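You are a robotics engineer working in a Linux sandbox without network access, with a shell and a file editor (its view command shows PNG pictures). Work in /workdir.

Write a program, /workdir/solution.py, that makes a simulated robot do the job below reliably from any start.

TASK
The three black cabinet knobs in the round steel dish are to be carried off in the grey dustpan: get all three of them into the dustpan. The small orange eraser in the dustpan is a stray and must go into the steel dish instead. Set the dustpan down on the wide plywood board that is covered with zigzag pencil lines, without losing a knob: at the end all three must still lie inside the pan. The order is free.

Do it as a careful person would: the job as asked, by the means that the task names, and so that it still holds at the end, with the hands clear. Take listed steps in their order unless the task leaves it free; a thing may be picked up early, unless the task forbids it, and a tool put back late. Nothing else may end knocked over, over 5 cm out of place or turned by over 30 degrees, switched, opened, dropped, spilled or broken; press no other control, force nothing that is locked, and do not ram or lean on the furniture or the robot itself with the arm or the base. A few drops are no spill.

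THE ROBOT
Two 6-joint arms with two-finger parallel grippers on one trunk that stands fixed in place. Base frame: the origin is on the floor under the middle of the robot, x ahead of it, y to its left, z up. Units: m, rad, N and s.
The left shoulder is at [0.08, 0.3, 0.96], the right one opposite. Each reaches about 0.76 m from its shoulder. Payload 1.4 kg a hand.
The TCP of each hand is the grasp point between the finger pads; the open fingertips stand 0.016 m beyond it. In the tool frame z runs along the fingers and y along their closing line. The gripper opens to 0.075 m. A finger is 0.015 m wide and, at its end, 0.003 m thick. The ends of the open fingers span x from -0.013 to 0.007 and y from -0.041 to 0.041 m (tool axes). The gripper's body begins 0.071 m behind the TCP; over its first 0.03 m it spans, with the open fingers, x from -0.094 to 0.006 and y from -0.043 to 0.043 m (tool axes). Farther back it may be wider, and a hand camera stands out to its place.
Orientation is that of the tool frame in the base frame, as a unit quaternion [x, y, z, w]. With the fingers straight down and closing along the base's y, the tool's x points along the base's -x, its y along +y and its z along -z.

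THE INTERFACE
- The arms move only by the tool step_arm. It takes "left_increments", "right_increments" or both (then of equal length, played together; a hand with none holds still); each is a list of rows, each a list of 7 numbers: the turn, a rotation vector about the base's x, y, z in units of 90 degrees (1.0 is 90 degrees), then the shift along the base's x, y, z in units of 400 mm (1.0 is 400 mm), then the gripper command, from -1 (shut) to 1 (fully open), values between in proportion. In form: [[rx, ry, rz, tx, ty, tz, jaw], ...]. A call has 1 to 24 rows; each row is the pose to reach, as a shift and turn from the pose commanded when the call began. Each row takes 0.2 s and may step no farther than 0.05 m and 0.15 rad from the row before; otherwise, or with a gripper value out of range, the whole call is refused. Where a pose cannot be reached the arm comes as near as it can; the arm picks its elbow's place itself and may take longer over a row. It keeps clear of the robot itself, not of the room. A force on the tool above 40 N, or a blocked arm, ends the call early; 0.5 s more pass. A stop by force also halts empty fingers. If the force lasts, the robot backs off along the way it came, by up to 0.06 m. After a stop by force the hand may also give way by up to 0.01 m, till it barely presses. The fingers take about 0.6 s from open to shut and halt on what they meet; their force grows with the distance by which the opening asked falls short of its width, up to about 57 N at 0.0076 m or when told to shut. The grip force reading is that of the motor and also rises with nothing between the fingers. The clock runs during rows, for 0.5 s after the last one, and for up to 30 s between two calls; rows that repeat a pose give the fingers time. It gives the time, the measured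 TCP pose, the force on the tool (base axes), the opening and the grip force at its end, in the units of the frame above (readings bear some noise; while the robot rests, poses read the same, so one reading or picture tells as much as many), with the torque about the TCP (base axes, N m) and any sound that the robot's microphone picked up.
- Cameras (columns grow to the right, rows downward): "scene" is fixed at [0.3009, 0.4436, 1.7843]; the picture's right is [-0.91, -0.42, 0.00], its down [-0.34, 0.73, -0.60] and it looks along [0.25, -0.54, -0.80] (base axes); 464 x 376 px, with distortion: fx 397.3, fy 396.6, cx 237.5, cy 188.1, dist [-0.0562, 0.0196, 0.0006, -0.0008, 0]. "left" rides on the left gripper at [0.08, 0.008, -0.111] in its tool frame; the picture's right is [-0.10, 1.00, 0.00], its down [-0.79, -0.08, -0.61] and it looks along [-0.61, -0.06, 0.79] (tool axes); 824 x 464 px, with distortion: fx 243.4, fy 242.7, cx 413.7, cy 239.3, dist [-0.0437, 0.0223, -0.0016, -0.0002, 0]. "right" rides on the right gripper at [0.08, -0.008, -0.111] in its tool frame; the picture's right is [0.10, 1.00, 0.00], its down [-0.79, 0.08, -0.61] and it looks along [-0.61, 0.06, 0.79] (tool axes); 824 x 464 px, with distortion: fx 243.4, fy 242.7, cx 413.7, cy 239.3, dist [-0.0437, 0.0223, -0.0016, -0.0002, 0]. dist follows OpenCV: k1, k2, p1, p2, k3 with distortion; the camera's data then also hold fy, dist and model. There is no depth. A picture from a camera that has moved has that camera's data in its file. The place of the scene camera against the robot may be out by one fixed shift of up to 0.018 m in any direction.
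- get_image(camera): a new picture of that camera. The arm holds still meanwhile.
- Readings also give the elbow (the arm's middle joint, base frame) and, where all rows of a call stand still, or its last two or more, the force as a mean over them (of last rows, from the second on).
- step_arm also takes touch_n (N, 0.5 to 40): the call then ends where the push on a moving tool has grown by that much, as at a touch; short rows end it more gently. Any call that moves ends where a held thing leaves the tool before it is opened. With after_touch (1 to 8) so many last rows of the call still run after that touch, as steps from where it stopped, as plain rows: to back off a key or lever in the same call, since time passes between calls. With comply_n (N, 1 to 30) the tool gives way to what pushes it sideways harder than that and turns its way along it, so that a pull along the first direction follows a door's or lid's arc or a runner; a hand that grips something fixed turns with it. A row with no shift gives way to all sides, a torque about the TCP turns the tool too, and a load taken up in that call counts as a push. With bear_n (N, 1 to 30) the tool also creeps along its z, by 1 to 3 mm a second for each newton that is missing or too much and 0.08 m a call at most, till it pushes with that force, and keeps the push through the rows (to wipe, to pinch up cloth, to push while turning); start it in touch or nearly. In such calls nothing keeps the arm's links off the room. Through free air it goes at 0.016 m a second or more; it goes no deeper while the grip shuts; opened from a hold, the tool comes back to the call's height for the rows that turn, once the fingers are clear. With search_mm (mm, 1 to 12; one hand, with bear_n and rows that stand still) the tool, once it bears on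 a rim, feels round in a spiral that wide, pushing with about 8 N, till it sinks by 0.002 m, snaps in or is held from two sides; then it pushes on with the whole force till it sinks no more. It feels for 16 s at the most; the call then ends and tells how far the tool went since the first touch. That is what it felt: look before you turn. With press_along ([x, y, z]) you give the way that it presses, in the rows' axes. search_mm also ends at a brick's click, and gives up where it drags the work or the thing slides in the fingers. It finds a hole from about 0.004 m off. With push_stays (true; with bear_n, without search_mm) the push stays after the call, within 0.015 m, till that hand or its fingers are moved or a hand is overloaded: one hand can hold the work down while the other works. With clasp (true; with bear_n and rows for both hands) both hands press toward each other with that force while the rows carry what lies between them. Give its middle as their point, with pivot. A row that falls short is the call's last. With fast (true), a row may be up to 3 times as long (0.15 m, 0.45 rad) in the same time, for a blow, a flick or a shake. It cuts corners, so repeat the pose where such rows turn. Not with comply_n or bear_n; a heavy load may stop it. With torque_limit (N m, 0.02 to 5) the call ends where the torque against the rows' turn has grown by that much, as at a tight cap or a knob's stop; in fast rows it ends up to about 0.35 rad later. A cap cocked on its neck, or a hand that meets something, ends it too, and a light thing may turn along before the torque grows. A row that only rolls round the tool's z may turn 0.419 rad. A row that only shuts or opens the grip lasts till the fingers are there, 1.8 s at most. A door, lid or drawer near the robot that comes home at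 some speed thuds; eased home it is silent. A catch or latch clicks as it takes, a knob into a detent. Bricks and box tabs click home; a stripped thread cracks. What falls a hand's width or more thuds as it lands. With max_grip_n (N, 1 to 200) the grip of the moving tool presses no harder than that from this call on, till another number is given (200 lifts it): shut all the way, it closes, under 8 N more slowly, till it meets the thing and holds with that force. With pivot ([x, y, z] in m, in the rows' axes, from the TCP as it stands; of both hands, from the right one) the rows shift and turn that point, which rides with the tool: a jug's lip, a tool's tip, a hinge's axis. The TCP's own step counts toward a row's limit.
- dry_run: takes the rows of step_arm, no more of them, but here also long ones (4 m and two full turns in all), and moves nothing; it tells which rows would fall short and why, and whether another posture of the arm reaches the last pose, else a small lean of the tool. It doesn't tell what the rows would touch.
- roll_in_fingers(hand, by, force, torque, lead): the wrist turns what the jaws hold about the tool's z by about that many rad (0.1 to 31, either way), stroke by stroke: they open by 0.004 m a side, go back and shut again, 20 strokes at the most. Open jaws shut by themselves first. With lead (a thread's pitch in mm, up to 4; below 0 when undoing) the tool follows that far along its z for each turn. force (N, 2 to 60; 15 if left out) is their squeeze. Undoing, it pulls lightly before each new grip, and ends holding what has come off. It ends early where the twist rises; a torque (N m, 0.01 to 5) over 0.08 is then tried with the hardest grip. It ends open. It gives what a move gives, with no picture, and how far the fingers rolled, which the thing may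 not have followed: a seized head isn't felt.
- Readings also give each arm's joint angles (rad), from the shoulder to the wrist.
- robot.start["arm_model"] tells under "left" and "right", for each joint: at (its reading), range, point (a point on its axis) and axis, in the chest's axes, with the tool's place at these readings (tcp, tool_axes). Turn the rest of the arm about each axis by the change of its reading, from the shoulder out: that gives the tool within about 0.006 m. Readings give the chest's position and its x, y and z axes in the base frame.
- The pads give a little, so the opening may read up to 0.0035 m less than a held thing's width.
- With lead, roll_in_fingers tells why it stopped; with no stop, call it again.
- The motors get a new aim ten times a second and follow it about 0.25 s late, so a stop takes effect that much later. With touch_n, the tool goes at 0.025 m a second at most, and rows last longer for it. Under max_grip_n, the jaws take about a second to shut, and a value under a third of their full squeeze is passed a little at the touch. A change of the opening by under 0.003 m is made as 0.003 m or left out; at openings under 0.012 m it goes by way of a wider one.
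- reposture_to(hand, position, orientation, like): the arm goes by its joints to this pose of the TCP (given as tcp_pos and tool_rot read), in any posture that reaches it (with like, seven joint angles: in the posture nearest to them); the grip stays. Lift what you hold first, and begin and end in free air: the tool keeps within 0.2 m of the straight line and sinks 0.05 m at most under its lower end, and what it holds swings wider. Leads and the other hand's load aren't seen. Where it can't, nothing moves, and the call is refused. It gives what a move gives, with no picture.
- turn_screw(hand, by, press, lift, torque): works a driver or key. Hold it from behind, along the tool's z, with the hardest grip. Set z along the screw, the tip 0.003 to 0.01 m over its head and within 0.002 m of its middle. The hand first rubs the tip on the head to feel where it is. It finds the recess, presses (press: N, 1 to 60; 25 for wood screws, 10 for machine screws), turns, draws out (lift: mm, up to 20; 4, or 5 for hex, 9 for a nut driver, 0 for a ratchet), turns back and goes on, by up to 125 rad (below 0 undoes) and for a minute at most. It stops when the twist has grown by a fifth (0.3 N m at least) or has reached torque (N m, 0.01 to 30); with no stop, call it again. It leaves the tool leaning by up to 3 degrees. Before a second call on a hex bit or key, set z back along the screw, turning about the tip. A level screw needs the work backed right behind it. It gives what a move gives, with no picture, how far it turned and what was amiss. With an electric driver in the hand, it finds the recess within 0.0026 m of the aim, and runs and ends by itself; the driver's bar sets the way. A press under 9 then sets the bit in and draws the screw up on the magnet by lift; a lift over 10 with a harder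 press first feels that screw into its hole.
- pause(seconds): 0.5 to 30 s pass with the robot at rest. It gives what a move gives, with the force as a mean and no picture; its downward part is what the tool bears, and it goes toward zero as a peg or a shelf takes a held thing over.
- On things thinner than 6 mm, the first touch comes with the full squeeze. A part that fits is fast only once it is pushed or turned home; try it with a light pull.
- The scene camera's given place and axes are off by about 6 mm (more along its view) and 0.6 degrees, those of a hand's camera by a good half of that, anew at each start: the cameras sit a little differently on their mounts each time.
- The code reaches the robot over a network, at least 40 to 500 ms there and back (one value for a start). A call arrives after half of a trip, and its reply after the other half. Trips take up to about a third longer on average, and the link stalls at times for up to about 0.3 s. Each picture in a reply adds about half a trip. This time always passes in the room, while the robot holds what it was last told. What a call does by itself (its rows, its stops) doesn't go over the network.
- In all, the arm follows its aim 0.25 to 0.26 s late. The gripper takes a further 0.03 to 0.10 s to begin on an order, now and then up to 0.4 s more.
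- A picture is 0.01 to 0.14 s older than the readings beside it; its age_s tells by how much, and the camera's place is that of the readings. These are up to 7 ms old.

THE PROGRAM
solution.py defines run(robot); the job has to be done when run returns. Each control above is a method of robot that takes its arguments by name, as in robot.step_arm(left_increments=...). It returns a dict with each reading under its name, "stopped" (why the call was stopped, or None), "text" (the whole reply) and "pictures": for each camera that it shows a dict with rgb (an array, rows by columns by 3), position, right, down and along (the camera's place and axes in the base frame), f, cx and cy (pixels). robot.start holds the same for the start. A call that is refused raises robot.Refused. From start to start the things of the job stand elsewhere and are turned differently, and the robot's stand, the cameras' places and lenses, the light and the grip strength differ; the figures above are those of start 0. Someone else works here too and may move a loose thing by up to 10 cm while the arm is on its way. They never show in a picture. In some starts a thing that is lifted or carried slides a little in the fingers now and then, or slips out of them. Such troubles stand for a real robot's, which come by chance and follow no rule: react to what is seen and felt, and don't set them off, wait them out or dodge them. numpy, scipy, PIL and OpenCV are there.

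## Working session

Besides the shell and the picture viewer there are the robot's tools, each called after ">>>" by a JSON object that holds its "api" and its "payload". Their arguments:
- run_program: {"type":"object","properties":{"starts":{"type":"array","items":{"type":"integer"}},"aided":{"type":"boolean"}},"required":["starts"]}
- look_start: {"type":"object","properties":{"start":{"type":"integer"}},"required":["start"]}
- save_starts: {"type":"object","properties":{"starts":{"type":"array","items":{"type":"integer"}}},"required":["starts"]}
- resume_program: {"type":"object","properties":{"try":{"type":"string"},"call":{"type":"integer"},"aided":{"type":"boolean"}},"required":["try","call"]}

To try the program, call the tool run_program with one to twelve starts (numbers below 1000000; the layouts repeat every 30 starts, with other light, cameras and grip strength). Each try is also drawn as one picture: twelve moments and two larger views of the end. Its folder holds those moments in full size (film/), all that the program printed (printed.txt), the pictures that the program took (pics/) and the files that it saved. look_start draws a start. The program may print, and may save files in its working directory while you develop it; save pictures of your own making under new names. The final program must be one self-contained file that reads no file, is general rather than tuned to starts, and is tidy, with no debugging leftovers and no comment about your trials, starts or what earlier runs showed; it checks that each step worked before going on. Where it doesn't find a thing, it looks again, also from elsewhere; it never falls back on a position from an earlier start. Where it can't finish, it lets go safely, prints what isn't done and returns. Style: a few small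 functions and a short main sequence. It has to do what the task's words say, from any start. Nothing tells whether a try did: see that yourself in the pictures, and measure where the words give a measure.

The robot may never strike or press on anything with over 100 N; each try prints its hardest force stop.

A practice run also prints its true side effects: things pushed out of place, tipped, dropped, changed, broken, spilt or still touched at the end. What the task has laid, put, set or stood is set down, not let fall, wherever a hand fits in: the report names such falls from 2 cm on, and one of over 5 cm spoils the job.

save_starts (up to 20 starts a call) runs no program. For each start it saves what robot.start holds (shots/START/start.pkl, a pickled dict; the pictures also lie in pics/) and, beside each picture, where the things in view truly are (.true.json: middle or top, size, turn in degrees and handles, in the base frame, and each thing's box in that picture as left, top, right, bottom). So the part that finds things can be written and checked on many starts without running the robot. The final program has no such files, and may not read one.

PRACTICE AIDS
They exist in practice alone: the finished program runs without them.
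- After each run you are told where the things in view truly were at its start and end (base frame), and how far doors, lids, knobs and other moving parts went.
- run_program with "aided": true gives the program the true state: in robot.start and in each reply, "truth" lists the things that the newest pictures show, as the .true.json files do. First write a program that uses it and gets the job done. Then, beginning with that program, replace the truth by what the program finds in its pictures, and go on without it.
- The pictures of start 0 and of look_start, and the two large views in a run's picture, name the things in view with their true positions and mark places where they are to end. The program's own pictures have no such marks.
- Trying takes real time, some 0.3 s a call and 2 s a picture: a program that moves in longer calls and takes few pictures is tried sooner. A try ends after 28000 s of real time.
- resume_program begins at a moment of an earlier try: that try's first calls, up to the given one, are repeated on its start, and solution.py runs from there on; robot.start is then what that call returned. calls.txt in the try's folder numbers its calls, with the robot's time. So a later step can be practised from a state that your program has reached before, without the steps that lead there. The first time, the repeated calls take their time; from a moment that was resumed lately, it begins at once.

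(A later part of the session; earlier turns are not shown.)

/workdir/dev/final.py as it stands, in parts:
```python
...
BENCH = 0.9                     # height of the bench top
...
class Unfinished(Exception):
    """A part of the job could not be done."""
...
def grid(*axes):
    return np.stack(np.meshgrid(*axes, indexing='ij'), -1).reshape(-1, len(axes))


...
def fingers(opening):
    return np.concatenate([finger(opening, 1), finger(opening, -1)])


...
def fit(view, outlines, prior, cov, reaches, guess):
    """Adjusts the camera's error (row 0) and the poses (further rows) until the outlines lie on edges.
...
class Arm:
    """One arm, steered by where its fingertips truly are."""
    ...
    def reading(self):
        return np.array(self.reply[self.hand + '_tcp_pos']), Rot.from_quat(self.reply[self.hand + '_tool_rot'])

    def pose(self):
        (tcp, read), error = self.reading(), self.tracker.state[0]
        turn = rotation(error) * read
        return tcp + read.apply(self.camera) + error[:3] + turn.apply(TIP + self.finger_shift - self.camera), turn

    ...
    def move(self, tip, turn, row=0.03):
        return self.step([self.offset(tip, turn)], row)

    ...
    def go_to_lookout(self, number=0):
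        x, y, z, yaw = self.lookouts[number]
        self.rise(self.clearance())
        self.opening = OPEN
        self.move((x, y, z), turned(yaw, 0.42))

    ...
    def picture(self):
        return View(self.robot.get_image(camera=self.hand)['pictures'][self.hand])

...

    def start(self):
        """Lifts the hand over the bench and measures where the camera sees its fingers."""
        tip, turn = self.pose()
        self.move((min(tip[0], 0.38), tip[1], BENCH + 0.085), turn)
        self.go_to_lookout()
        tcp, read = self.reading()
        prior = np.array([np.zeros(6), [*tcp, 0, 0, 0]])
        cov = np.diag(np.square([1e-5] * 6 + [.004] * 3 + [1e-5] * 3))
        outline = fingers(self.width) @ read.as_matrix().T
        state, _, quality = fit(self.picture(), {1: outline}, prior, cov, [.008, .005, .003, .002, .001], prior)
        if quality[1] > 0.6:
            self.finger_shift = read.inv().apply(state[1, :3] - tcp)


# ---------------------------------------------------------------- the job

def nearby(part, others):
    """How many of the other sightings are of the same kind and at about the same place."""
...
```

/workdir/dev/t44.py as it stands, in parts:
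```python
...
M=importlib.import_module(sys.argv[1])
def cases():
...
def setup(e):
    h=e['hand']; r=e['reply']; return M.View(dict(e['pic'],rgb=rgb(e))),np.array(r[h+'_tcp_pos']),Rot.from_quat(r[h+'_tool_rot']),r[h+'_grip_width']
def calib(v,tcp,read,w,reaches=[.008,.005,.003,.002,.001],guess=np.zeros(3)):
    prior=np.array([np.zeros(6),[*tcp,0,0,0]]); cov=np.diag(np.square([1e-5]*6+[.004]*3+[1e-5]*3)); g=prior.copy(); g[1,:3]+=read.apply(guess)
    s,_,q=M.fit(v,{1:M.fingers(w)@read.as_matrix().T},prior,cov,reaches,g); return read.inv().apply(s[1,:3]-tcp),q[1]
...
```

View /workdir/dev/z.png

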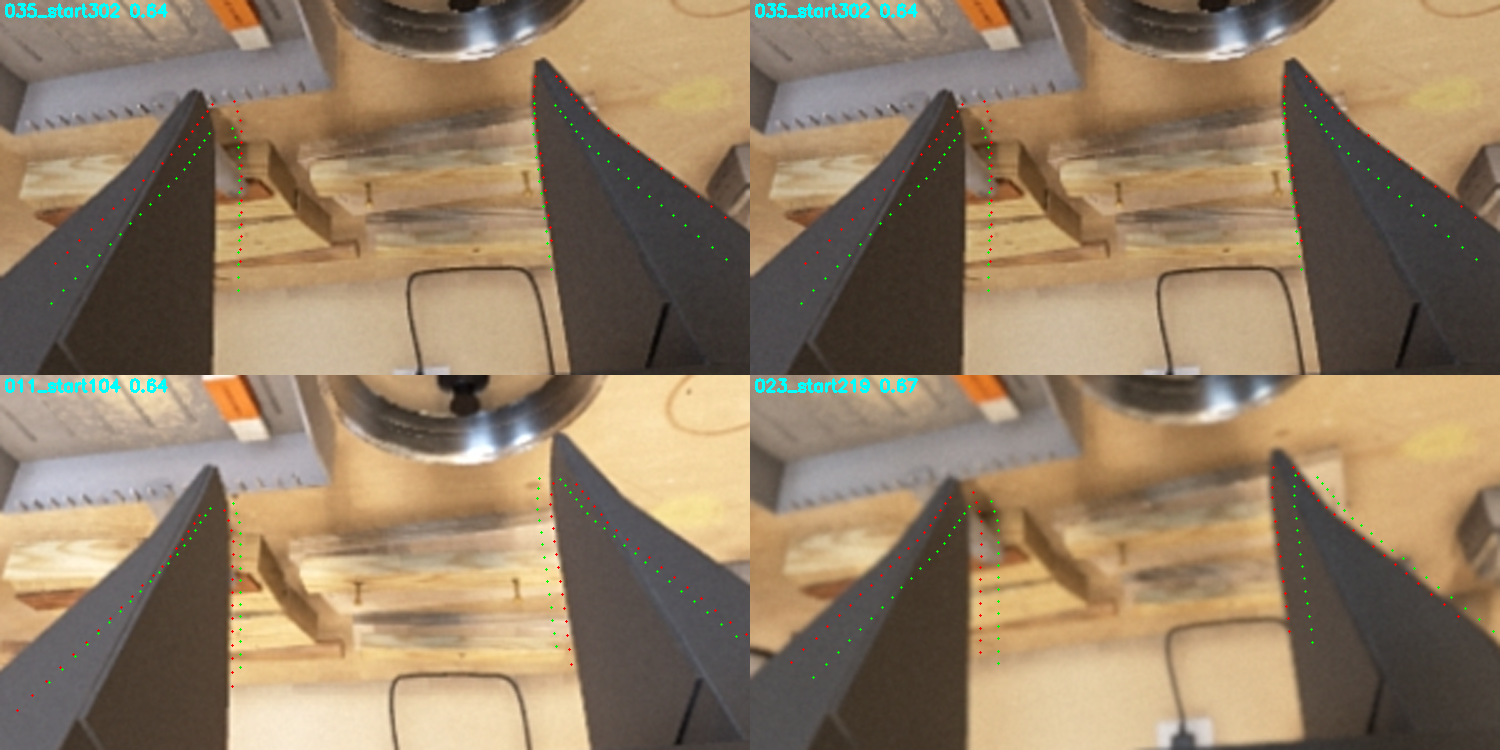

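```bash
cd /workdir/dev && export OMP_NUM_THREADS=1 OPENBLAS_NUM_THREADS=1 && cat > t45.py <<'E'
import sys; sys.argv=['','final']
from t44 import *
import time
R=[];G=M.grid(*[[-.006,0,.006]]*3)
for e in cases():
    v,tcp,read,w=setup(e); s0,q0=calib(v,tcp,read,w); t0=time.time()
    F=[calib(v,tcp,read,w,guess=g) for g in G]; dt=time.time()-t0; s,q=max(F,key=lambda f:f[1])
    good=np.array([f[0] for f in F if f[1]>.85]); bad=[f[1] for f in F if np.linalg.norm(f[0]-s)>.002]
    R.append((q,len(good),np.abs(good-s).max()*1e3,max(bad,default=0),np.linalg.norm(s-s0)*1e3))
    if R[-1][-1]>1 or R[-1][3]>.85: print(e['run'],e['hand'],(s0*1e3).round(1),round(q0,2),'->',(s*1e3).round(1),round(q,2),np.round(R[-1],2))
print('best q, good starts of 27, spread mm, best wrong q, change mm');print(np.percentile(R,[0,2,50,98,100],axis=0).round(2),dt)
E
python3 t45.py
```

```text
035_start302 left [4.9 0.8 4.8] 0.64 -> [11.2 -1.9 -5.7] 0.97 [ 0.97  7.    0.08  0.67 12.64]
024_start226 right [ 0.9 -1.3 -1.4] 0.94 -> [ 0.2 -1.7 -0.4] 0.94 [ 0.94 22.    1.05  0.61  1.27]
024_start213 left [-3.4  0.9  4.2] 0.97 -> [-3.5  0.9  4.3] 0.97 [ 0.97 21.    2.22  0.95  0.07]
023_start220 left [ 3.1  2.3 -3. ] 0.97 -> [ 3.1  2.3 -3. ] 0.98 [ 0.98 17.    1.99  0.93  0.03]
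023_start219 left [ 1.2 -4.9  2.8] 0.67 -> [ 4.3 -6.1 -1.9] 0.96 [ 0.96 12.    0.53  0.68  5.73]
023_start218 left [-4.1  1.4  3.7] 0.96 -> [-4.1  1.4  3.7] 0.96 [ 0.96 23.    1.83  0.95  0.03]
022_start211 right [ 0.8 -0.9 -3.6] 0.94 -> [ 0.7 -0.8 -3.4] 0.94 [ 0.94 21.    2.    0.88  0.19]
022_start204 right [ 2.7 -2.4 -4.5] 0.97 -> [ 2.7 -2.4 -4.5] 0.97 [ 0.97 19.    2.3   0.93  0.03]
022_start201 left [ 9.1  2.5 -4.3] 0.96 -> [ 8.6  2.7 -3.2] 0.97 [ 0.97 11.    1.05  0.67  1.18]
021_start1 right [ 3.1  0.2 -2.2] 0.96 -> [ 3.   0.2 -2.2] 0.96 [9.60e-01 2.10e+01 1.77e+00 9.40e-01 1.00e-02]
020_start9 left [ 1.8  1.8 -1.7] 0.97 -> [ 1.7  1.8 -1.6] 0.97 [ 0.97 19.    1.82  0.89  0.15]
015_start123 left [ 0.8  1.6 -1.3] 0.96 -> [ 0.8  1.6 -1.3] 0.96 [9.60e-01 2.40e+01 2.47e+00 9.40e-01 1.00e-02]
015_start123 right [-0.9 -1.5  3.7] 0.95 -> [-1.  -1.5  3.8] 0.96 [ 0.96 20.    1.96  0.94  0.13]
015_start121 left [ 0.9 -5.9 -0. ] 0.89 -> [ 1.6 -6.2 -0.9] 0.95 [ 0.95 14.    0.88  0.63  1.15]
015_start119 left [-0.3 -2.1  1.3] 0.97 -> [-0.3 -2.1  1.4] 0.97 [ 0.97 21.    2.84  0.94  0.05]
015_start113 right [-1.7 -1.6 -6.6] 0.93 -> [-1.5 -1.5 -6.4] 0.94 [ 0.94 21.    2.24  0.87  0.34]
011_start104 left [ 4.3  1.  -9.4] 0.64 -> [10.7  1.1 -5.2] 0.96 [0.96 7.   0.16 0.66 7.66]
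011_start102 right [ 5.1  0.4 -9. ] 0.95 -> [ 5.2  0.4 -9. ] 0.95 [ 0.95 17.    3.44  0.88  0.02]
011_start101 right [-6.1 -0.2  0.5] 0.95 -> [-6.  -0.2  0.3] 0.95 [ 0.95 17.    2.02  0.91  0.19]
best q, good starts of 27, spread mm, best wrong q, change mm
[[9.400e-01 7.000e+00 4.000e-02 4.000e-01 0.000e+00]
 [9.400e-01 1.100e+01 7.000e-02 4.600e-01 1.000e-02]
 [9.600e-01 1.800e+01 3.400e-01 6.700e-01 7.000e-02]
 [9.800e-01 2.300e+01 2.290e+00 9.400e-01 1.260e+00]
 [9.800e-01 2.400e+01 3.440e+00 9.500e-01 1.264e+01]] 0.1942126750946045
```

```bash
cd /workdir/dev && export OMP_NUM_THREADS=1 OPENBLAS_NUM_THREADS=1 && python3 - <<'E'
s=open('final.py').read()
i=s.index("    def start(self):"); j=s.index("\n\n# ---------------------------------------------------------------- the job")
s=s[:i]+'''    def find_fingers(self):
        """Fits the fingers' outline to a picture from many guesses; returns the best (quality, shift)."""
        view, (tcp, read) = self.picture(), self.reading()
        prior = np.array([np.zeros(6), [*tcp, 0, 0, 0]])
        cov = np.diag(np.square([1e-5] * 6 + [.004] * 3 + [1e-5] * 3))
        outlines, results = {1: fingers(self.width) @ read.as_matrix().T}, []
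        for guess in grid(*[[-.008, 0, .008]] * 3):
            first = np.array([np.zeros(6), [*tcp + read.apply(guess), 0, 0, 0]])
            state, _, quality = fit(view, outlines, prior, cov, [.008, .005, .003, .002, .001, .001], first)
            results.append((quality[1], tuple(read.inv().apply(state[1, :3] - tcp))))
        return max(results)

    def start(self):
        """Lifts the hand over the bench and measures where the camera sees its fingers."""
        tip, turn = self.pose()
        self.move((min(tip[0], 0.38), tip[1], BENCH + 0.085), turn)
        for number in range(len(self.lookouts)):
            self.go_to_lookout(number)
            quality, shift = self.find_fingers()
            if quality > 0.8:
                self.finger_shift = np.array(shift)
                return
        raise Unfinished(f'nothing is moved, since the {self.hand} camera does not show its fingers clearly')
'''+s[j:]
open('final.py','w').write(s)
E
cat > t46.py <<'E'
import sys; sys.argv=['','final']
from t44 import *
R=[]
for e in cases():
    v,tcp,read,w=setup(e); a=M.Arm.__new__(M.Arm); a.hand=e['hand']; a.reply=e['reply']; a.picture=lambda: v
    q,s=a.find_fingers(); s0,q0=calib(v,tcp,read,w); R.append((q,np.linalg.norm(np.array(s)-s0)*1e3))
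    if R[-1][1]>.8: print(e['run'],e['hand'],(s0*1e3).round(1),round(q0,2),'->',(np.array(s)*1e3).round(1),round(q,2))
print(np.percentile(R,[0,2,50,98,100],axis=0).round(2))
E
python3 t46.py
```

```text
035_start302 left [4.9 0.8 4.8] 0.64 -> [11.1 -1.9 -5.4] 0.97
023_start219 left [ 1.2 -4.9  2.8] 0.67 -> [ 4.5 -6.2 -1.5] 0.95
022_start211 left [-2.  -3.4  2.2] 0.95 -> [-2.  -3.   1.1] 0.96
015_start121 left [ 0.9 -5.9 -0. ] 0.89 -> [ 1.8 -6.3 -1. ] 0.95
011_start104 left [ 4.3  1.  -9.4] 0.64 -> [10.7  1.  -5. ] 0.96
010_start18 right [-1.3 -0.7 -0.5] 0.96 -> [-1.2 -1.2 -1.8] 0.97
[[9.400e-01 1.000e-02]
 [9.400e-01 1.000e-02]
 [9.600e-01 1.100e-01]
 [9.800e-01 1.390e+00]
 [9.800e-01 1.232e+01]]
```

```bash
cd /workdir && cp dev/final.py dev/final_v13.py && cp dev/final.py solution.py && awk 'length>120' solution.py | wc -l
```

```text
0
```

>>> {"api": "run_program", "payload": {"starts": [302,310,311,312,313,314,315,316,317,318,319]}}

```text
start 302: the program ran to its end; ended at 186 s after 167 calls; force stops 0; side effects: none; picture: runs/036_start302/film.png
truly, at the start (base frame, m): cabinet knob middle [0.54, 0.265, 0.926], turned 0.0 degrees; dustpan middle [0.598, 0.03, 0.932], turned -180.0 degrees; cabinet knob middle [0.54, 0.215, 0.926], turned 0.0 degrees; eraser middle [0.6, 0.1, 0.909], turned 0.0 degrees; steel parts dish middle [0.565, 0.24, 0.921], turned 0.0 degrees; cabinet knob middle [0.59, 0.24, 0.926], turned 0.0 degrees; dustpan top [0.56, 0.03, 0.905], turned -180.0 degrees; penciled shelf panel middle [0.579, -0.333, 0.909], turned 88.0 degrees; second nail middle [0.798, -0.134, 0.958], slid to 0.0 (shut 0.0, open 0.026)
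truly, at the end (base frame, m): cabinet knob middle [0.596, -0.325, 0.934], turned -6.0 degrees; dustpan middle [0.596, -0.344, 0.95], turned 163.0 degrees; cabinet knob middle [0.557, -0.361, 0.934], turned -80.0 degrees; eraser middle [0.57, 0.237, 0.92], turned -8.0 degrees; steel parts dish middle [0.565, 0.24, 0.921], turned 0.0 degrees; cabinet knob middle [0.51, -0.376, 0.935], turned -46.0 degrees; dustpan top [0.56, -0.333, 0.923], turned 163.0 degrees; penciled shelf panel middle [0.579, -0.333, 0.909], turned 88.0 degrees; vise jaw middle [0.526, 0.75, 0.961], slid to 0.05 (shut 0.0, open 0.08); first cleat screw middle [0.825, 0.273, 0.945], slid to 0.0 (shut 0.0, open 0.024); cordless drill chuck middle [0.848, 0.51, 1.102], turned to 0.0 degrees (shut 0.0, open 360.0)
truly, parts that move: second nail slides from 0 (shut) to 26 (open) mm: 0 at the start, 0 to 0 on the way, 0 at the end; second cleat screw slides from 0 (shut) to 24 (open) mm: 0 at the start, 0 to 0 on the way, 0 at the end; first cleat screw slides from 0 (shut) to 24 (open) mm: 0 at the start, 0 to 0 on the way, 0 at the end; first nail slides from 0 (shut) to 26 (open) mm: 0 at the start, 0 to 0 on the way, 0 at the end; cordless drill chuck turns from 0 (shut) to 360 (open) degrees: 0 at the start, 0 to 0 on the way, 0 at the end; cordless drill trigger slides from 0 (shut) to 8 (open) mm: -0 at the start, -0 to -0 on the way, -0 at the end; vise jaw slides from 0 (shut) to 80 (open) mm: 50 at the start, 50 to 50 on the way, 50 at the end

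start 310: the program ran to its end; ended at 204 s after 174 calls; force stops 0; side effects: none; picture: runs/036_start310/film.png
truly, at the start (base frame, m): cabinet knob middle [0.54, 0.215, 0.926], turned 0.0 degrees; dustpan middle [0.598, -0.02, 0.932], turned -180.0 degrees; cabinet knob middle [0.54, 0.165, 0.926], turned 0.0 degrees; eraser middle [0.6, 0.05, 0.909], turned 0.0 degrees; steel parts dish middle [0.565, 0.19, 0.921], turned 0.0 degrees; cabinet knob middle [0.59, 0.19, 0.926], turned 0.0 degrees; dustpan top [0.56, -0.02, 0.905], turned -180.0 degrees; penciled shelf panel middle [0.572, -0.438, 0.909], turned 85.0 degrees; vise jaw middle [0.526, 0.7, 0.961], slid to 0.05 (shut 0.0, open 0.08); second nail middle [0.798, -0.184, 0.958], slid to 0.0 (shut 0.0, open 0.026); first cleat screw middle [0.825, 0.223, 0.945], slid to 0.0 (shut 0.0, open 0.024); trim strip middle [0.795, -0.124, 0.941], turned -87.0 degrees; cleat middle [0.819, 0.153, 0.927], turned -95.0 degrees
truly, at the end (base frame, m): cabinet knob middle [0.51, -0.457, 0.935], turned -9.0 degrees; dustpan middle [0.59, -0.45, 0.95], turned 162.0 degrees; cabinet knob middle [0.563, -0.43, 0.934], turned -77.0 degrees; eraser middle [0.57, 0.186, 0.92], turned -13.0 degrees; steel parts dish middle [0.565, 0.19, 0.921], turned 0.0 degrees; cabinet knob middle [0.529, -0.387, 0.935], turned -38.0 degrees; dustpan top [0.554, -0.438, 0.923], turned 162.0 degrees; penciled shelf panel middle [0.572, -0.438, 0.909], turned 85.0 degrees; vise jaw middle [0.526, 0.7, 0.961], slid to 0.05 (shut 0.0, open 0.08); cordless drill chuck middle [0.848, 0.46, 1.102], turned to 0.0 degrees (shut 0.0, open 360.0)
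truly, parts that move: vise jaw slides from 0 (shut) to 80 (open) mm: 50 at the start, 50 to 50 on the way, 50 at the end; second nail slides from 0 (shut) to 26 (open) mm: 0 at the start, 0 to 0 on the way, 0 at the end; first cleat screw slides from 0 (shut) to 24 (open) mm: 0 at the start, 0 to 0 on the way, 0 at the end; second cleat screw slides from 0 (shut) to 24 (open) mm: 0 at the start, 0 to 0 on the way, 0 at the end; first nail slides from 0 (shut) to 26 (open) mm: 0 at the start, 0 to 0 on the way, 0 at the end; cordless drill chuck turns from 0 (shut) to 360 (open) degrees: 0 at the start, 0 to 0 on the way, 0 at the end

start 311: the program ran to its end; ended at 174 s after 168 calls; force stops 0; side effects: none; picture: runs/036_start311/film.png
truly, at the start (base frame, m): cabinet knob middle [0.54, 0.215, 0.926], turned 0.0 degrees; dustpan middle [0.598, -0.02, 0.932], turned -180.0 degrees; cabinet knob middle [0.54, 0.165, 0.926], turned 0.0 degrees; eraser middle [0.6, 0.05, 0.909], turned 0.0 degrees; steel parts dish middle [0.565, 0.19, 0.921], turned 0.0 degrees; cabinet knob middle [0.59, 0.19, 0.926], turned 0.0 degrees; dustpan top [0.56, -0.02, 0.905], turned -180.0 degrees; penciled shelf panel middle [0.584, -0.379, 0.909], turned 74.0 degrees; vise handle middle [0.417, 0.7, 0.946], turned to -0.0 degrees (shut 0.0, open 360.0); second nail middle [0.798, -0.184, 0.958], slid to 0.0 (shut 0.0, open 0.026); vise jaw middle [0.526, 0.7, 0.961], slid to 0.05 (shut 0.0, open 0.08); trim strip middle [0.795, -0.124, 0.941], turned -87.0 degrees; first cleat screw middle [0.825, 0.223, 0.945], slid to 0.0 (shut 0.0, open 0.024); cleat middle [0.819, 0.153, 0.927], turned -95.0 degrees; pine batten middle [0.807, -0.12, 0.919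], turned -94.0 degrees
truly, at the end (base frame, m): cabinet knob middle [0.569, -0.382, 0.934], turned -6.0 degrees; dustpan middle [0.609, -0.391, 0.95], turned 162.0 degrees; cabinet knob middle [0.527, -0.41, 0.934], turned -91.0 degrees; eraser middle [0.572, 0.185, 0.92], turned -13.0 degrees; steel parts dish middle [0.565, 0.19, 0.921], turned 0.0 degrees; cabinet knob middle [0.547, -0.327, 0.935], turned -38.0 degrees; dustpan top [0.573, -0.38, 0.923], turned 162.0 degrees; penciled shelf panel middle [0.584, -0.379, 0.909], turned 74.0 degrees; vise handle middle [0.417, 0.7, 0.946], turned to -0.0 degrees (shut 0.0, open 360.0); vise jaw middle [0.526, 0.7, 0.961], slid to 0.05 (shut 0.0, open 0.08); cordless drill chuck middle [0.848, 0.46, 1.102], turned to 0.0 degrees (shut 0.0, open 360.0); trim strip middle [0.795, -0.124, 0.941], turned -87.0 degrees
truly, parts that move: vise handle turns from 0 (shut) to 360 (open) degrees: -0 at the start, -0 to -0 on the way, -0 at the end; second nail slides from 0 (shut) to 26 (open) mm: 0 at the start, 0 to 0 on the way, 0 at the end; vise jaw slides from 0 (shut) to 80 (open) mm: 50 at the start, 50 to 50 on the way, 50 at the end; first cleat screw slides from 0 (shut) to 24 (open) mm: 0 at the start, 0 to 0 on the way, 0 at the end; second cleat screw slides from 0 (shut) to 24 (open) mm: 0 at the start, 0 to 0 on the way, 0 at the end; first nail slides from 0 (shut) to 26 (open) mm: 0 at the start, 0 to 0 on the way, 0 at the end; cordless drill chuck turns from 0 (shut) to 360 (open) degrees: 0 at the start, 0 to 0 on the way, 0 at the end; cordless drill trigger slides from 0 (shut) to 8 (open) mm: -0 at the start, -0 to -0 on the way, -0 at the end

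start 312: the program ran to its end; ended at 220 s after 175 calls; force stops 0; side effects: none; picture: runs/036_start312/film.png
truly, at the start (base frame, m): cabinet knob middle [0.54, 0.265, 0.926], turned 0.0 degrees; dustpan middle [0.598, 0.03, 0.932], turned -180.0 degrees; cabinet knob middle [0.54, 0.215, 0.926], turned 0.0 degrees; eraser middle [0.6, 0.1, 0.909], turned 0.0 degrees; steel parts dish middle [0.565, 0.24, 0.921], turned 0.0 degrees; cabinet knob middle [0.59, 0.24, 0.926], turned 0.0 degrees; dustpan top [0.56, 0.03, 0.905], turned -180.0 degrees; penciled shelf panel middle [0.58, -0.299, 0.909], turned -86.0 degrees; second nail middle [0.798, -0.134, 0.958], slid to 0.0 (shut 0.0, open 0.026)
truly, at the end (base frame, m): cabinet knob middle [0.6, -0.29, 0.934], turned 4.0 degrees; dustpan middle [0.599, -0.311, 0.95], turned 162.0 degrees; cabinet knob middle [0.551, -0.339, 0.934], turned -82.0 degrees; eraser middle [0.57, 0.236, 0.92], turned -7.0 degrees; steel parts dish middle [0.565, 0.24, 0.921], turned 0.0 degrees; cabinet knob middle [0.547, -0.285, 0.934], turned -39.0 degrees; dustpan top [0.563, -0.3, 0.923], turned 162.0 degrees; penciled shelf panel middle [0.58, -0.299, 0.909], turned -86.0 degrees; vise jaw middle [0.526, 0.75, 0.961], slid to 0.05 (shut 0.0, open 0.08); first cleat screw middle [0.825, 0.273, 0.945], slid to 0.0 (shut 0.0, open 0.024)
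truly, parts that move: second nail slides from 0 (shut) to 26 (open) mm: 0 at the start, 0 to 0 on the way, 0 at the end; second cleat screw slides from 0 (shut) to 24 (open) mm: 0 at the start, 0 to 0 on the way, 0 at the end; first cleat screw slides from 0 (shut) to 24 (open) mm: 0 at the start, 0 to 0 on the way, 0 at the end; first nail slides from 0 (shut) to 26 (open) mm: 0 at the start, 0 to 0 on the way, 0 at the end; cordless drill chuck turns from 0 (shut) to 360 (open) degrees: 0 at the start, 0 to 0 on the way, 0 at the end; vise jaw slides from 0 (shut) to 80 (open) mm: 50 at the start, 50 to 50 on the way, 50 at the end

start 313: the program ran to its end; ended at 303 s after 214 calls; force stops 0; side effects: none; picture: runs/036_start313/film.png
truly, at the start (base frame, m): cabinet knob middle [0.54, 0.265, 0.926], turned 0.0 degrees; dustpan middle [0.598, 0.03, 0.932], turned -180.0 degrees; cabinet knob middle [0.54, 0.215, 0.926], turned 0.0 degrees; eraser middle [0.6, 0.1, 0.909], turned 0.0 degrees; steel parts dish middle [0.565, 0.24, 0.921], turned 0.0 degrees; cabinet knob middle [0.59, 0.24, 0.926], turned 0.0 degrees; dustpan top [0.56, 0.03, 0.905], turned -180.0 degrees; penciled shelf panel middle [0.61, -0.276, 0.909], turned -87.0 degrees; second nail middle [0.798, -0.134, 0.958], slid to 0.0 (shut 0.0, open 0.026)
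truly, at the end (base frame, m): cabinet knob middle [0.58, -0.322, 0.934], turned -4.0 degrees; dustpan middle [0.629, -0.286, 0.95], turned 162.0 degrees; cabinet knob middle [0.571, -0.224, 0.935], turned -71.0 degrees; eraser middle [0.572, 0.24, 0.92], turned -6.0 degrees; steel parts dish middle [0.565, 0.24, 0.921], turned 0.0 degrees; cabinet knob middle [0.63, -0.285, 0.934], turned -41.0 degrees; dustpan top [0.593, -0.275, 0.923], turned 162.0 degrees; penciled shelf panel middle [0.61, -0.276, 0.909], turned -87.0 degrees; vise jaw middle [0.526, 0.75, 0.961], slid to 0.05 (shut 0.0, open 0.08); second nail middle [0.798, -0.134, 0.958], slid to 0.0 (shut 0.0, open 0.026)
truly, parts that move: second nail slides from 0 (shut) to 26 (open) mm: 0 at the start, 0 to 0 on the way, 0 at the end; second cleat screw slides from 0 (shut) to 24 (open) mm: 0 at the start, 0 to 0 on the way, 0 at the end; first cleat screw slides from 0 (shut) to 24 (open) mm: 0 at the start, 0 to 0 on the way, 0 at the end; first nail slides from 0 (shut) to 26 (open) mm: 0 at the start, 0 to 0 on the way, 0 at the end; cordless drill chuck turns from 0 (shut) to 360 (open) degrees: 0 at the start, 0 to 0 on the way, 0 at the end; first dowel mark slides from 0 (shut) to 32 (open) mm: 0 at the start, 0 to 0 on the way, 0 at the end; vise handle turns from 0 (shut) to 360 (open) degrees: -0 at the start, -0 to -0 on the way, -0 at the end; vise jaw slides from 0 (shut) to 80 (open) mm: 50 at the start, 50 to 50 on the way, 50 at the end
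The knob slipped out of the fingers.
The knob slipped out of the fingers.

start 314: the program ran to its end; ended at 260 s after 239 calls; force stops 0; side effects: none; picture: runs/036_start314/film.png
truly, at the start (base frame, m): cabinet knob middle [0.54, 0.265, 0.926], turned 0.0 degrees; dustpan middle [0.598, 0.03, 0.932], turned -180.0 degrees; cabinet knob middle [0.54, 0.215, 0.926], turned 0.0 degrees; eraser middle [0.6, 0.1, 0.909], turned 0.0 degrees; steel parts dish middle [0.565, 0.24, 0.921], turned 0.0 degrees; cabinet knob middle [0.59, 0.24, 0.926], turned 0.0 degrees; dustpan top [0.56, 0.03, 0.905], turned -180.0 degrees; penciled shelf panel middle [0.631, -0.326, 0.909], turned -8.0 degrees; second nail middle [0.798, -0.134, 0.958], slid to 0.0 (shut 0.0, open 0.026)
truly, at the end (base frame, m): cabinet knob middle [0.618, -0.358, 0.934], turned -61.0 degrees; dustpan middle [0.65, -0.339, 0.95], turned 163.0 degrees; cabinet knob middle [0.58, -0.398, 0.934], turned -99.0 degrees; eraser middle [0.562, 0.239, 0.92], turned -6.0 degrees; steel parts dish middle [0.565, 0.24, 0.921], turned 0.0 degrees; cabinet knob middle [0.658, -0.322, 0.934], turned -36.0 degrees; dustpan top [0.614, -0.328, 0.923], turned 163.0 degrees; penciled shelf panel middle [0.631, -0.326, 0.909], turned -8.0 degrees; vise handle middle [0.417, 0.75, 0.946], turned to -0.0 degrees (shut 0.0, open 360.0); vise jaw middle [0.526, 0.75, 0.961], slid to 0.05 (shut 0.0, open 0.08)
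truly, parts that move: second nail slides from 0 (shut) to 26 (open) mm: 0 at the start, 0 to 0 on the way, 0 at the end; second cleat screw slides from 0 (shut) to 24 (open) mm: 0 at the start, 0 to 0 on the way, 0 at the end; first cleat screw slides from 0 (shut) to 24 (open) mm: 0 at the start, 0 to 0 on the way, 0 at the end; first nail slides from 0 (shut) to 26 (open) mm: 0 at the start, 0 to 0 on the way, 0 at the end; cordless drill chuck turns from 0 (shut) to 360 (open) degrees: 0 at the start, 0 to 0 on the way, 0 at the end; cordless drill trigger slides from 0 (shut) to 8 (open) mm: -0 at the start, -0 to -0 on the way, -0 at the end; vise handle turns from 0 (shut) to 360 (open) degrees: -0 at the start, -0 to -0 on the way, -0 at the end; vise jaw slides from 0 (shut) to 80 (open) mm: 50 at the start, 50 to 50 on the way, 50 at the end
The knob slipped out of the fingers.
The knob slipped out of the fingers.
The knob slipped out of the fingers.
The knob slipped out of the fingers.

start 315: the program ran to its end; ended at 239 s after 166 calls; force stops 0; side effects: none; picture: runs/036_start315/film.png
truly, at the start (base frame, m): cabinet knob middle [0.54, 0.215, 0.926], turned 0.0 degrees; dustpan middle [0.598, -0.02, 0.932], turned -180.0 degrees; cabinet knob middle [0.54, 0.165, 0.926], turned 0.0 degrees; eraser middle [0.6, 0.05, 0.909], turned 0.0 degrees; steel parts dish middle [0.565, 0.19, 0.921], turned 0.0 degrees; cabinet knob middle [0.59, 0.19, 0.926], turned 0.0 degrees; dustpan top [0.56, -0.02, 0.905], turned -180.0 degrees; penciled shelf panel middle [0.684, -0.413, 0.909], turned 2.0 degrees; second nail middle [0.798, -0.184, 0.958], slid to 0.0 (shut 0.0, open 0.026); vise jaw middle [0.526, 0.7, 0.961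], slid to 0.05 (shut 0.0, open 0.08); first cleat screw middle [0.825, 0.223, 0.945], slid to 0.0 (shut 0.0, open 0.024); trim strip middle [0.795, -0.124, 0.941], turned -87.0 degrees; cleat middle [0.819, 0.153, 0.927], turned -95.0 degrees; pine batten middle [0.807, -0.12, 0.919], turned -94.0 degrees
truly, at the end (base frame, m): cabinet knob middle [0.615, -0.451, 0.935], turned -13.0 degrees; dustpan middle [0.704, -0.426, 0.95], turned 163.0 degrees; cabinet knob middle [0.665, -0.424, 0.934], turned -79.0 degrees; eraser middle [0.571, 0.186, 0.92], turned -12.0 degrees; steel parts dish middle [0.565, 0.19, 0.921], turned 0.0 degrees; cabinet knob middle [0.642, -0.378, 0.935], turned -39.0 degrees; dustpan top [0.668, -0.414, 0.923], turned 163.0 degrees; penciled shelf panel middle [0.684, -0.413, 0.909], turned 2.0 degrees; vise jaw middle [0.526, 0.7, 0.961], slid to 0.05 (shut 0.0, open 0.08); cordless drill chuck middle [0.848, 0.46, 1.102], turned to 0.0 degrees (shut 0.0, open 360.0)
truly, parts that move: second nail slides from 0 (shut) to 26 (open) mm: 0 at the start, 0 to 0 on the way, 0 at the end; vise jaw slides from 0 (shut) to 80 (open) mm: 50 at the start, 50 to 50 on the way, 50 at the end; first cleat screw slides from 0 (shut) to 24 (open) mm: 0 at the start, 0 to 0 on the way, 0 at the end; second cleat screw slides from 0 (shut) to 24 (open) mm: 0 at the start, 0 to 0 on the way, 0 at the end; first nail slides from 0 (shut) to 26 (open) mm: 0 at the start, 0 to 0 on the way, 0 at the end; cordless drill chuck turns from 0 (shut) to 360 (open) degrees: 0 at the start, 0 to 0 on the way, 0 at the end; vise handle turns from 0 (shut) to 360 (open) degrees: -0 at the start, -0 to -0 on the way, -0 at the end

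start 316: the program ran to its end; ended at 188 s after 170 calls; force stops 0; side effects: none; picture: runs/036_start316/film.png
truly, at the start (base frame, m): cabinet knob middle [0.54, 0.215, 0.926], turned 0.0 degrees; dustpan middle [0.598, -0.02, 0.932], turned -180.0 degrees; cabinet knob middle [0.54, 0.165, 0.926], turned 0.0 degrees; eraser middle [0.6, 0.05, 0.909], turned 0.0 degrees; steel parts dish middle [0.565, 0.19, 0.921], turned 0.0 degrees; cabinet knob middle [0.59, 0.19, 0.926], turned 0.0 degrees; dustpan top [0.56, -0.02, 0.905], turned -180.0 degrees; penciled shelf panel middle [0.569, -0.368, 0.909], turned 97.0 degrees; vise jaw middle [0.526, 0.7, 0.961], slid to 0.05 (shut 0.0, open 0.08); first cleat screw middle [0.825, 0.223, 0.945], slid to 0.0 (shut 0.0, open 0.024); cleat middle [0.819, 0.153, 0.927], turned -95.0 degrees
truly, at the end (base frame, m): cabinet knob middle [0.518, -0.404, 0.934], turned -11.0 degrees; dustpan middle [0.59, -0.382, 0.95], turned 162.0 degrees; cabinet knob middle [0.57, -0.36, 0.934], turned -78.0 degrees; eraser middle [0.572, 0.186, 0.92], turned -11.0 degrees; steel parts dish middle [0.565, 0.19, 0.921], turned 0.0 degrees; cabinet knob middle [0.516, -0.345, 0.935], turned -43.0 degrees; dustpan top [0.554, -0.37, 0.923], turned 162.0 degrees; penciled shelf panel middle [0.569, -0.368, 0.909], turned 97.0 degrees; vise jaw middle [0.526, 0.7, 0.961], slid to 0.05 (shut 0.0, open 0.08); cordless drill chuck middle [0.848, 0.46, 1.102], turned to 0.0 degrees (shut 0.0, open 360.0)
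truly, parts that move: vise jaw slides from 0 (shut) to 80 (open) mm: 50 at the start, 50 to 50 on the way, 50 at the end; first cleat screw slides from 0 (shut) to 24 (open) mm: 0 at the start, 0 to 0 on the way, 0 at the end; second cleat screw slides from 0 (shut) to 24 (open) mm: 0 at the start, 0 to 0 on the way, 0 at the end; first nail slides from 0 (shut) to 26 (open) mm: 0 at the start, 0 to 0 on the way, 0 at the end; second nail slides from 0 (shut) to 26 (open) mm: 0 at the start, 0 to 0 on the way, 0 at the end; cordless drill chuck turns from 0 (shut) to 360 (open) degrees: 0 at the start, 0 to 0 on the way, 0 at the end; cordless drill trigger slides from 0 (shut) to 8 (open) mm: -0 at the start, -0 to -0 on the way, -0 at the end

start 317: the program ran to its end; ended at 258 s after 169 calls; force stops 0; side effects: none; picture: runs/036_start317/film.png
truly, at the start (base frame, m): cabinet knob middle [0.54, 0.265, 0.926], turned 0.0 degrees; dustpan middle [0.598, 0.03, 0.932], turned -180.0 degrees; cabinet knob middle [0.54, 0.215, 0.926], turned 0.0 degrees; eraser middle [0.6, 0.1, 0.909], turned 0.0 degrees; steel parts dish middle [0.565, 0.24, 0.921], turned 0.0 degrees; cabinet knob middle [0.59, 0.24, 0.926], turned 0.0 degrees; dustpan top [0.56, 0.03, 0.905], turned -180.0 degrees; penciled shelf panel middle [0.627, -0.342, 0.909], turned -88.0 degrees; second nail middle [0.798, -0.134, 0.958], slid to 0.0 (shut 0.0, open 0.026)
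truly, at the end (base frame, m): cabinet knob middle [0.579, -0.384, 0.934], turned -6.0 degrees; dustpan middle [0.647, -0.354, 0.95], turned 162.0 degrees; cabinet knob middle [0.638, -0.343, 0.934], turned -77.0 degrees; eraser middle [0.568, 0.238, 0.92], turned -8.0 degrees; steel parts dish middle [0.565, 0.24, 0.921], turned 0.0 degrees; cabinet knob middle [0.586, -0.322, 0.934], turned -41.0 degrees; dustpan top [0.611, -0.342, 0.923], turned 162.0 degrees; penciled shelf panel middle [0.627, -0.342, 0.909], turned -88.0 degrees; vise jaw middle [0.526, 0.75, 0.961], slid to 0.05 (shut 0.0, open 0.08)
truly, parts that move: second nail slides from 0 (shut) to 26 (open) mm: 0 at the start, 0 to 0 on the way, 0 at the end; second cleat screw slides from 0 (shut) to 24 (open) mm: 0 at the start, 0 to 0 on the way, 0 at the end; first nail slides from 0 (shut) to 26 (open) mm: 0 at the start, 0 to 0 on the way, 0 at the end; cordless drill chuck turns from 0 (shut) to 360 (open) degrees: 0 at the start, 0 to 0 on the way, 0 at the end; first cleat screw slides from 0 (shut) to 24 (open) mm: 0 at the start, 0 to 0 on the way, 0 at the end; vise jaw slides from 0 (shut) to 80 (open) mm: 50 at the start, 50 to 50 on the way, 50 at the end

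start 318: the program ran to its end; ended at 207 s after 173 calls; force stops 0; side effects: none; picture: runs/036_start318/film.png
truly, at the start (base frame, m): cabinet knob middle [0.54, 0.265, 0.926], turned 0.0 degrees; dustpan middle [0.598, 0.03, 0.932], turned -180.0 degrees; cabinet knob middle [0.54, 0.215, 0.926], turned 0.0 degrees; eraser middle [0.6, 0.1, 0.909], turned 0.0 degrees; steel parts dish middle [0.565, 0.24, 0.921], turned 0.0 degrees; cabinet knob middle [0.59, 0.24, 0.926], turned 0.0 degrees; dustpan top [0.56, 0.03, 0.905], turned -180.0 degrees; penciled shelf panel middle [0.612, -0.352, 0.909], turned 80.0 degrees; second nail middle [0.798, -0.134, 0.958], slid to 0.0 (shut 0.0, open 0.026)
truly, at the end (base frame, m): cabinet knob middle [0.642, -0.356, 0.934], turned -36.0 degrees; dustpan middle [0.638, -0.368, 0.95], turned 162.0 degrees; cabinet knob middle [0.616, -0.403, 0.934], turned -82.0 degrees; eraser middle [0.571, 0.237, 0.92], turned -5.0 degrees; steel parts dish middle [0.565, 0.24, 0.921], turned 0.0 degrees; cabinet knob middle [0.559, -0.394, 0.934], turned -45.0 degrees; dustpan top [0.602, -0.356, 0.923], turned 162.0 degrees; penciled shelf panel middle [0.612, -0.352, 0.909], turned 80.0 degrees; vise handle middle [0.417, 0.75, 0.946], turned to -0.0 degrees (shut 0.0, open 360.0); vise jaw middle [0.526, 0.75, 0.961], slid to 0.05 (shut 0.0, open 0.08)
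truly, parts that move: second nail slides from 0 (shut) to 26 (open) mm: 0 at the start, 0 to 0 on the way, 0 at the end; second cleat screw slides from 0 (shut) to 24 (open) mm: 0 at the start, 0 to 0 on the way, 0 at the end; first cleat screw slides from 0 (shut) to 24 (open) mm: 0 at the start, 0 to 0 on the way, 0 at the end; first nail slides from 0 (shut) to 26 (open) mm: 0 at the start, 0 to 0 on the way, 0 at the end; cordless drill chuck turns from 0 (shut) to 360 (open) degrees: 0 at the start, 0 to 0 on the way, 0 at the end; cordless drill trigger slides from 0 (shut) to 8 (open) mm: -0 at the start, -0 to -0 on the way, -0 at the end; vise handle turns from 0 (shut) to 360 (open) degrees: -0 at the start, -0 to -0 on the way, -0 at the end; vise jaw slides from 0 (shut) to 80 (open) mm: 50 at the start, 50 to 50 on the way, 50 at the end

start 319: the program ran to its end; ended at 186 s after 170 calls; force stops 0; side effects: none; picture: runs/036_start319/film.png
truly, at the start (base frame, m): cabinet knob middle [0.54, 0.315, 0.926], turned 0.0 degrees; dustpan middle [0.598, 0.08, 0.932], turned -180.0 degrees; cabinet knob middle [0.54, 0.265, 0.926], turned 0.0 degrees; eraser middle [0.6, 0.15, 0.909], turned 0.0 degrees; steel parts dish middle [0.565, 0.29, 0.921], turned 0.0 degrees; cabinet knob middle [0.59, 0.29, 0.926], turned 0.0 degrees; dustpan top [0.56, 0.08, 0.905], turned -180.0 degrees; penciled shelf panel middle [0.575, -0.259, 0.909], turned -82.0 degrees; cleat middle [0.819, 0.253, 0.927], turned -95.0 degrees; first cleat screw middle [0.825, 0.323, 0.945], slid to 0.0 (shut 0.0, open 0.024); second cleat screw middle [0.812, 0.184, 0.945], slid to 0.0 (shut 0.0, open 0.024); shelf end middle [0.844, 0.26, 0.909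], turned -84.0 degrees
truly, at the end (base frame, m): cabinet knob middle [0.609, -0.26, 0.934], turned 3.0 degrees; dustpan middle [0.598, -0.271, 0.95], turned 162.0 degrees; cabinet knob middle [0.566, -0.31, 0.934], turned -75.0 degrees; eraser middle [0.571, 0.288, 0.92], turned 0.0 degrees; steel parts dish middle [0.565, 0.29, 0.921], turned 0.0 degrees; cabinet knob middle [0.52, -0.298, 0.934], turned -47.0 degrees; dustpan top [0.562, -0.259, 0.923], turned 162.0 degrees; penciled shelf panel middle [0.575, -0.259, 0.909], turned -82.0 degrees; trim strip middle [0.795, -0.024, 0.941], turned -87.0 degrees
truly, parts that move: first cleat screw slides from 0 (shut) to 24 (open) mm: 0 at the start, 0 to 0 on the way, 0 at the end; second cleat screw slides from 0 (shut) to 24 (open) mm: 0 at the start, 0 to 0 on the way, 0 at the end; first nail slides from 0 (shut) to 26 (open) mm: 0 at the start, 0 to 0 on the way, 0 at the end; second nail slides from 0 (shut) to 26 (open) mm: 0 at the start, 0 to 0 on the way, 0 at the end; cordless drill chuck turns from 0 (shut) to 360 (open) degrees: 0 at the start, 0 to 0 on the way, 0 at the end; cordless drill trigger slides from 0 (shut) to 8 (open) mm: -0 at the start, -0 to -0 on the way, -0 at the end
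```

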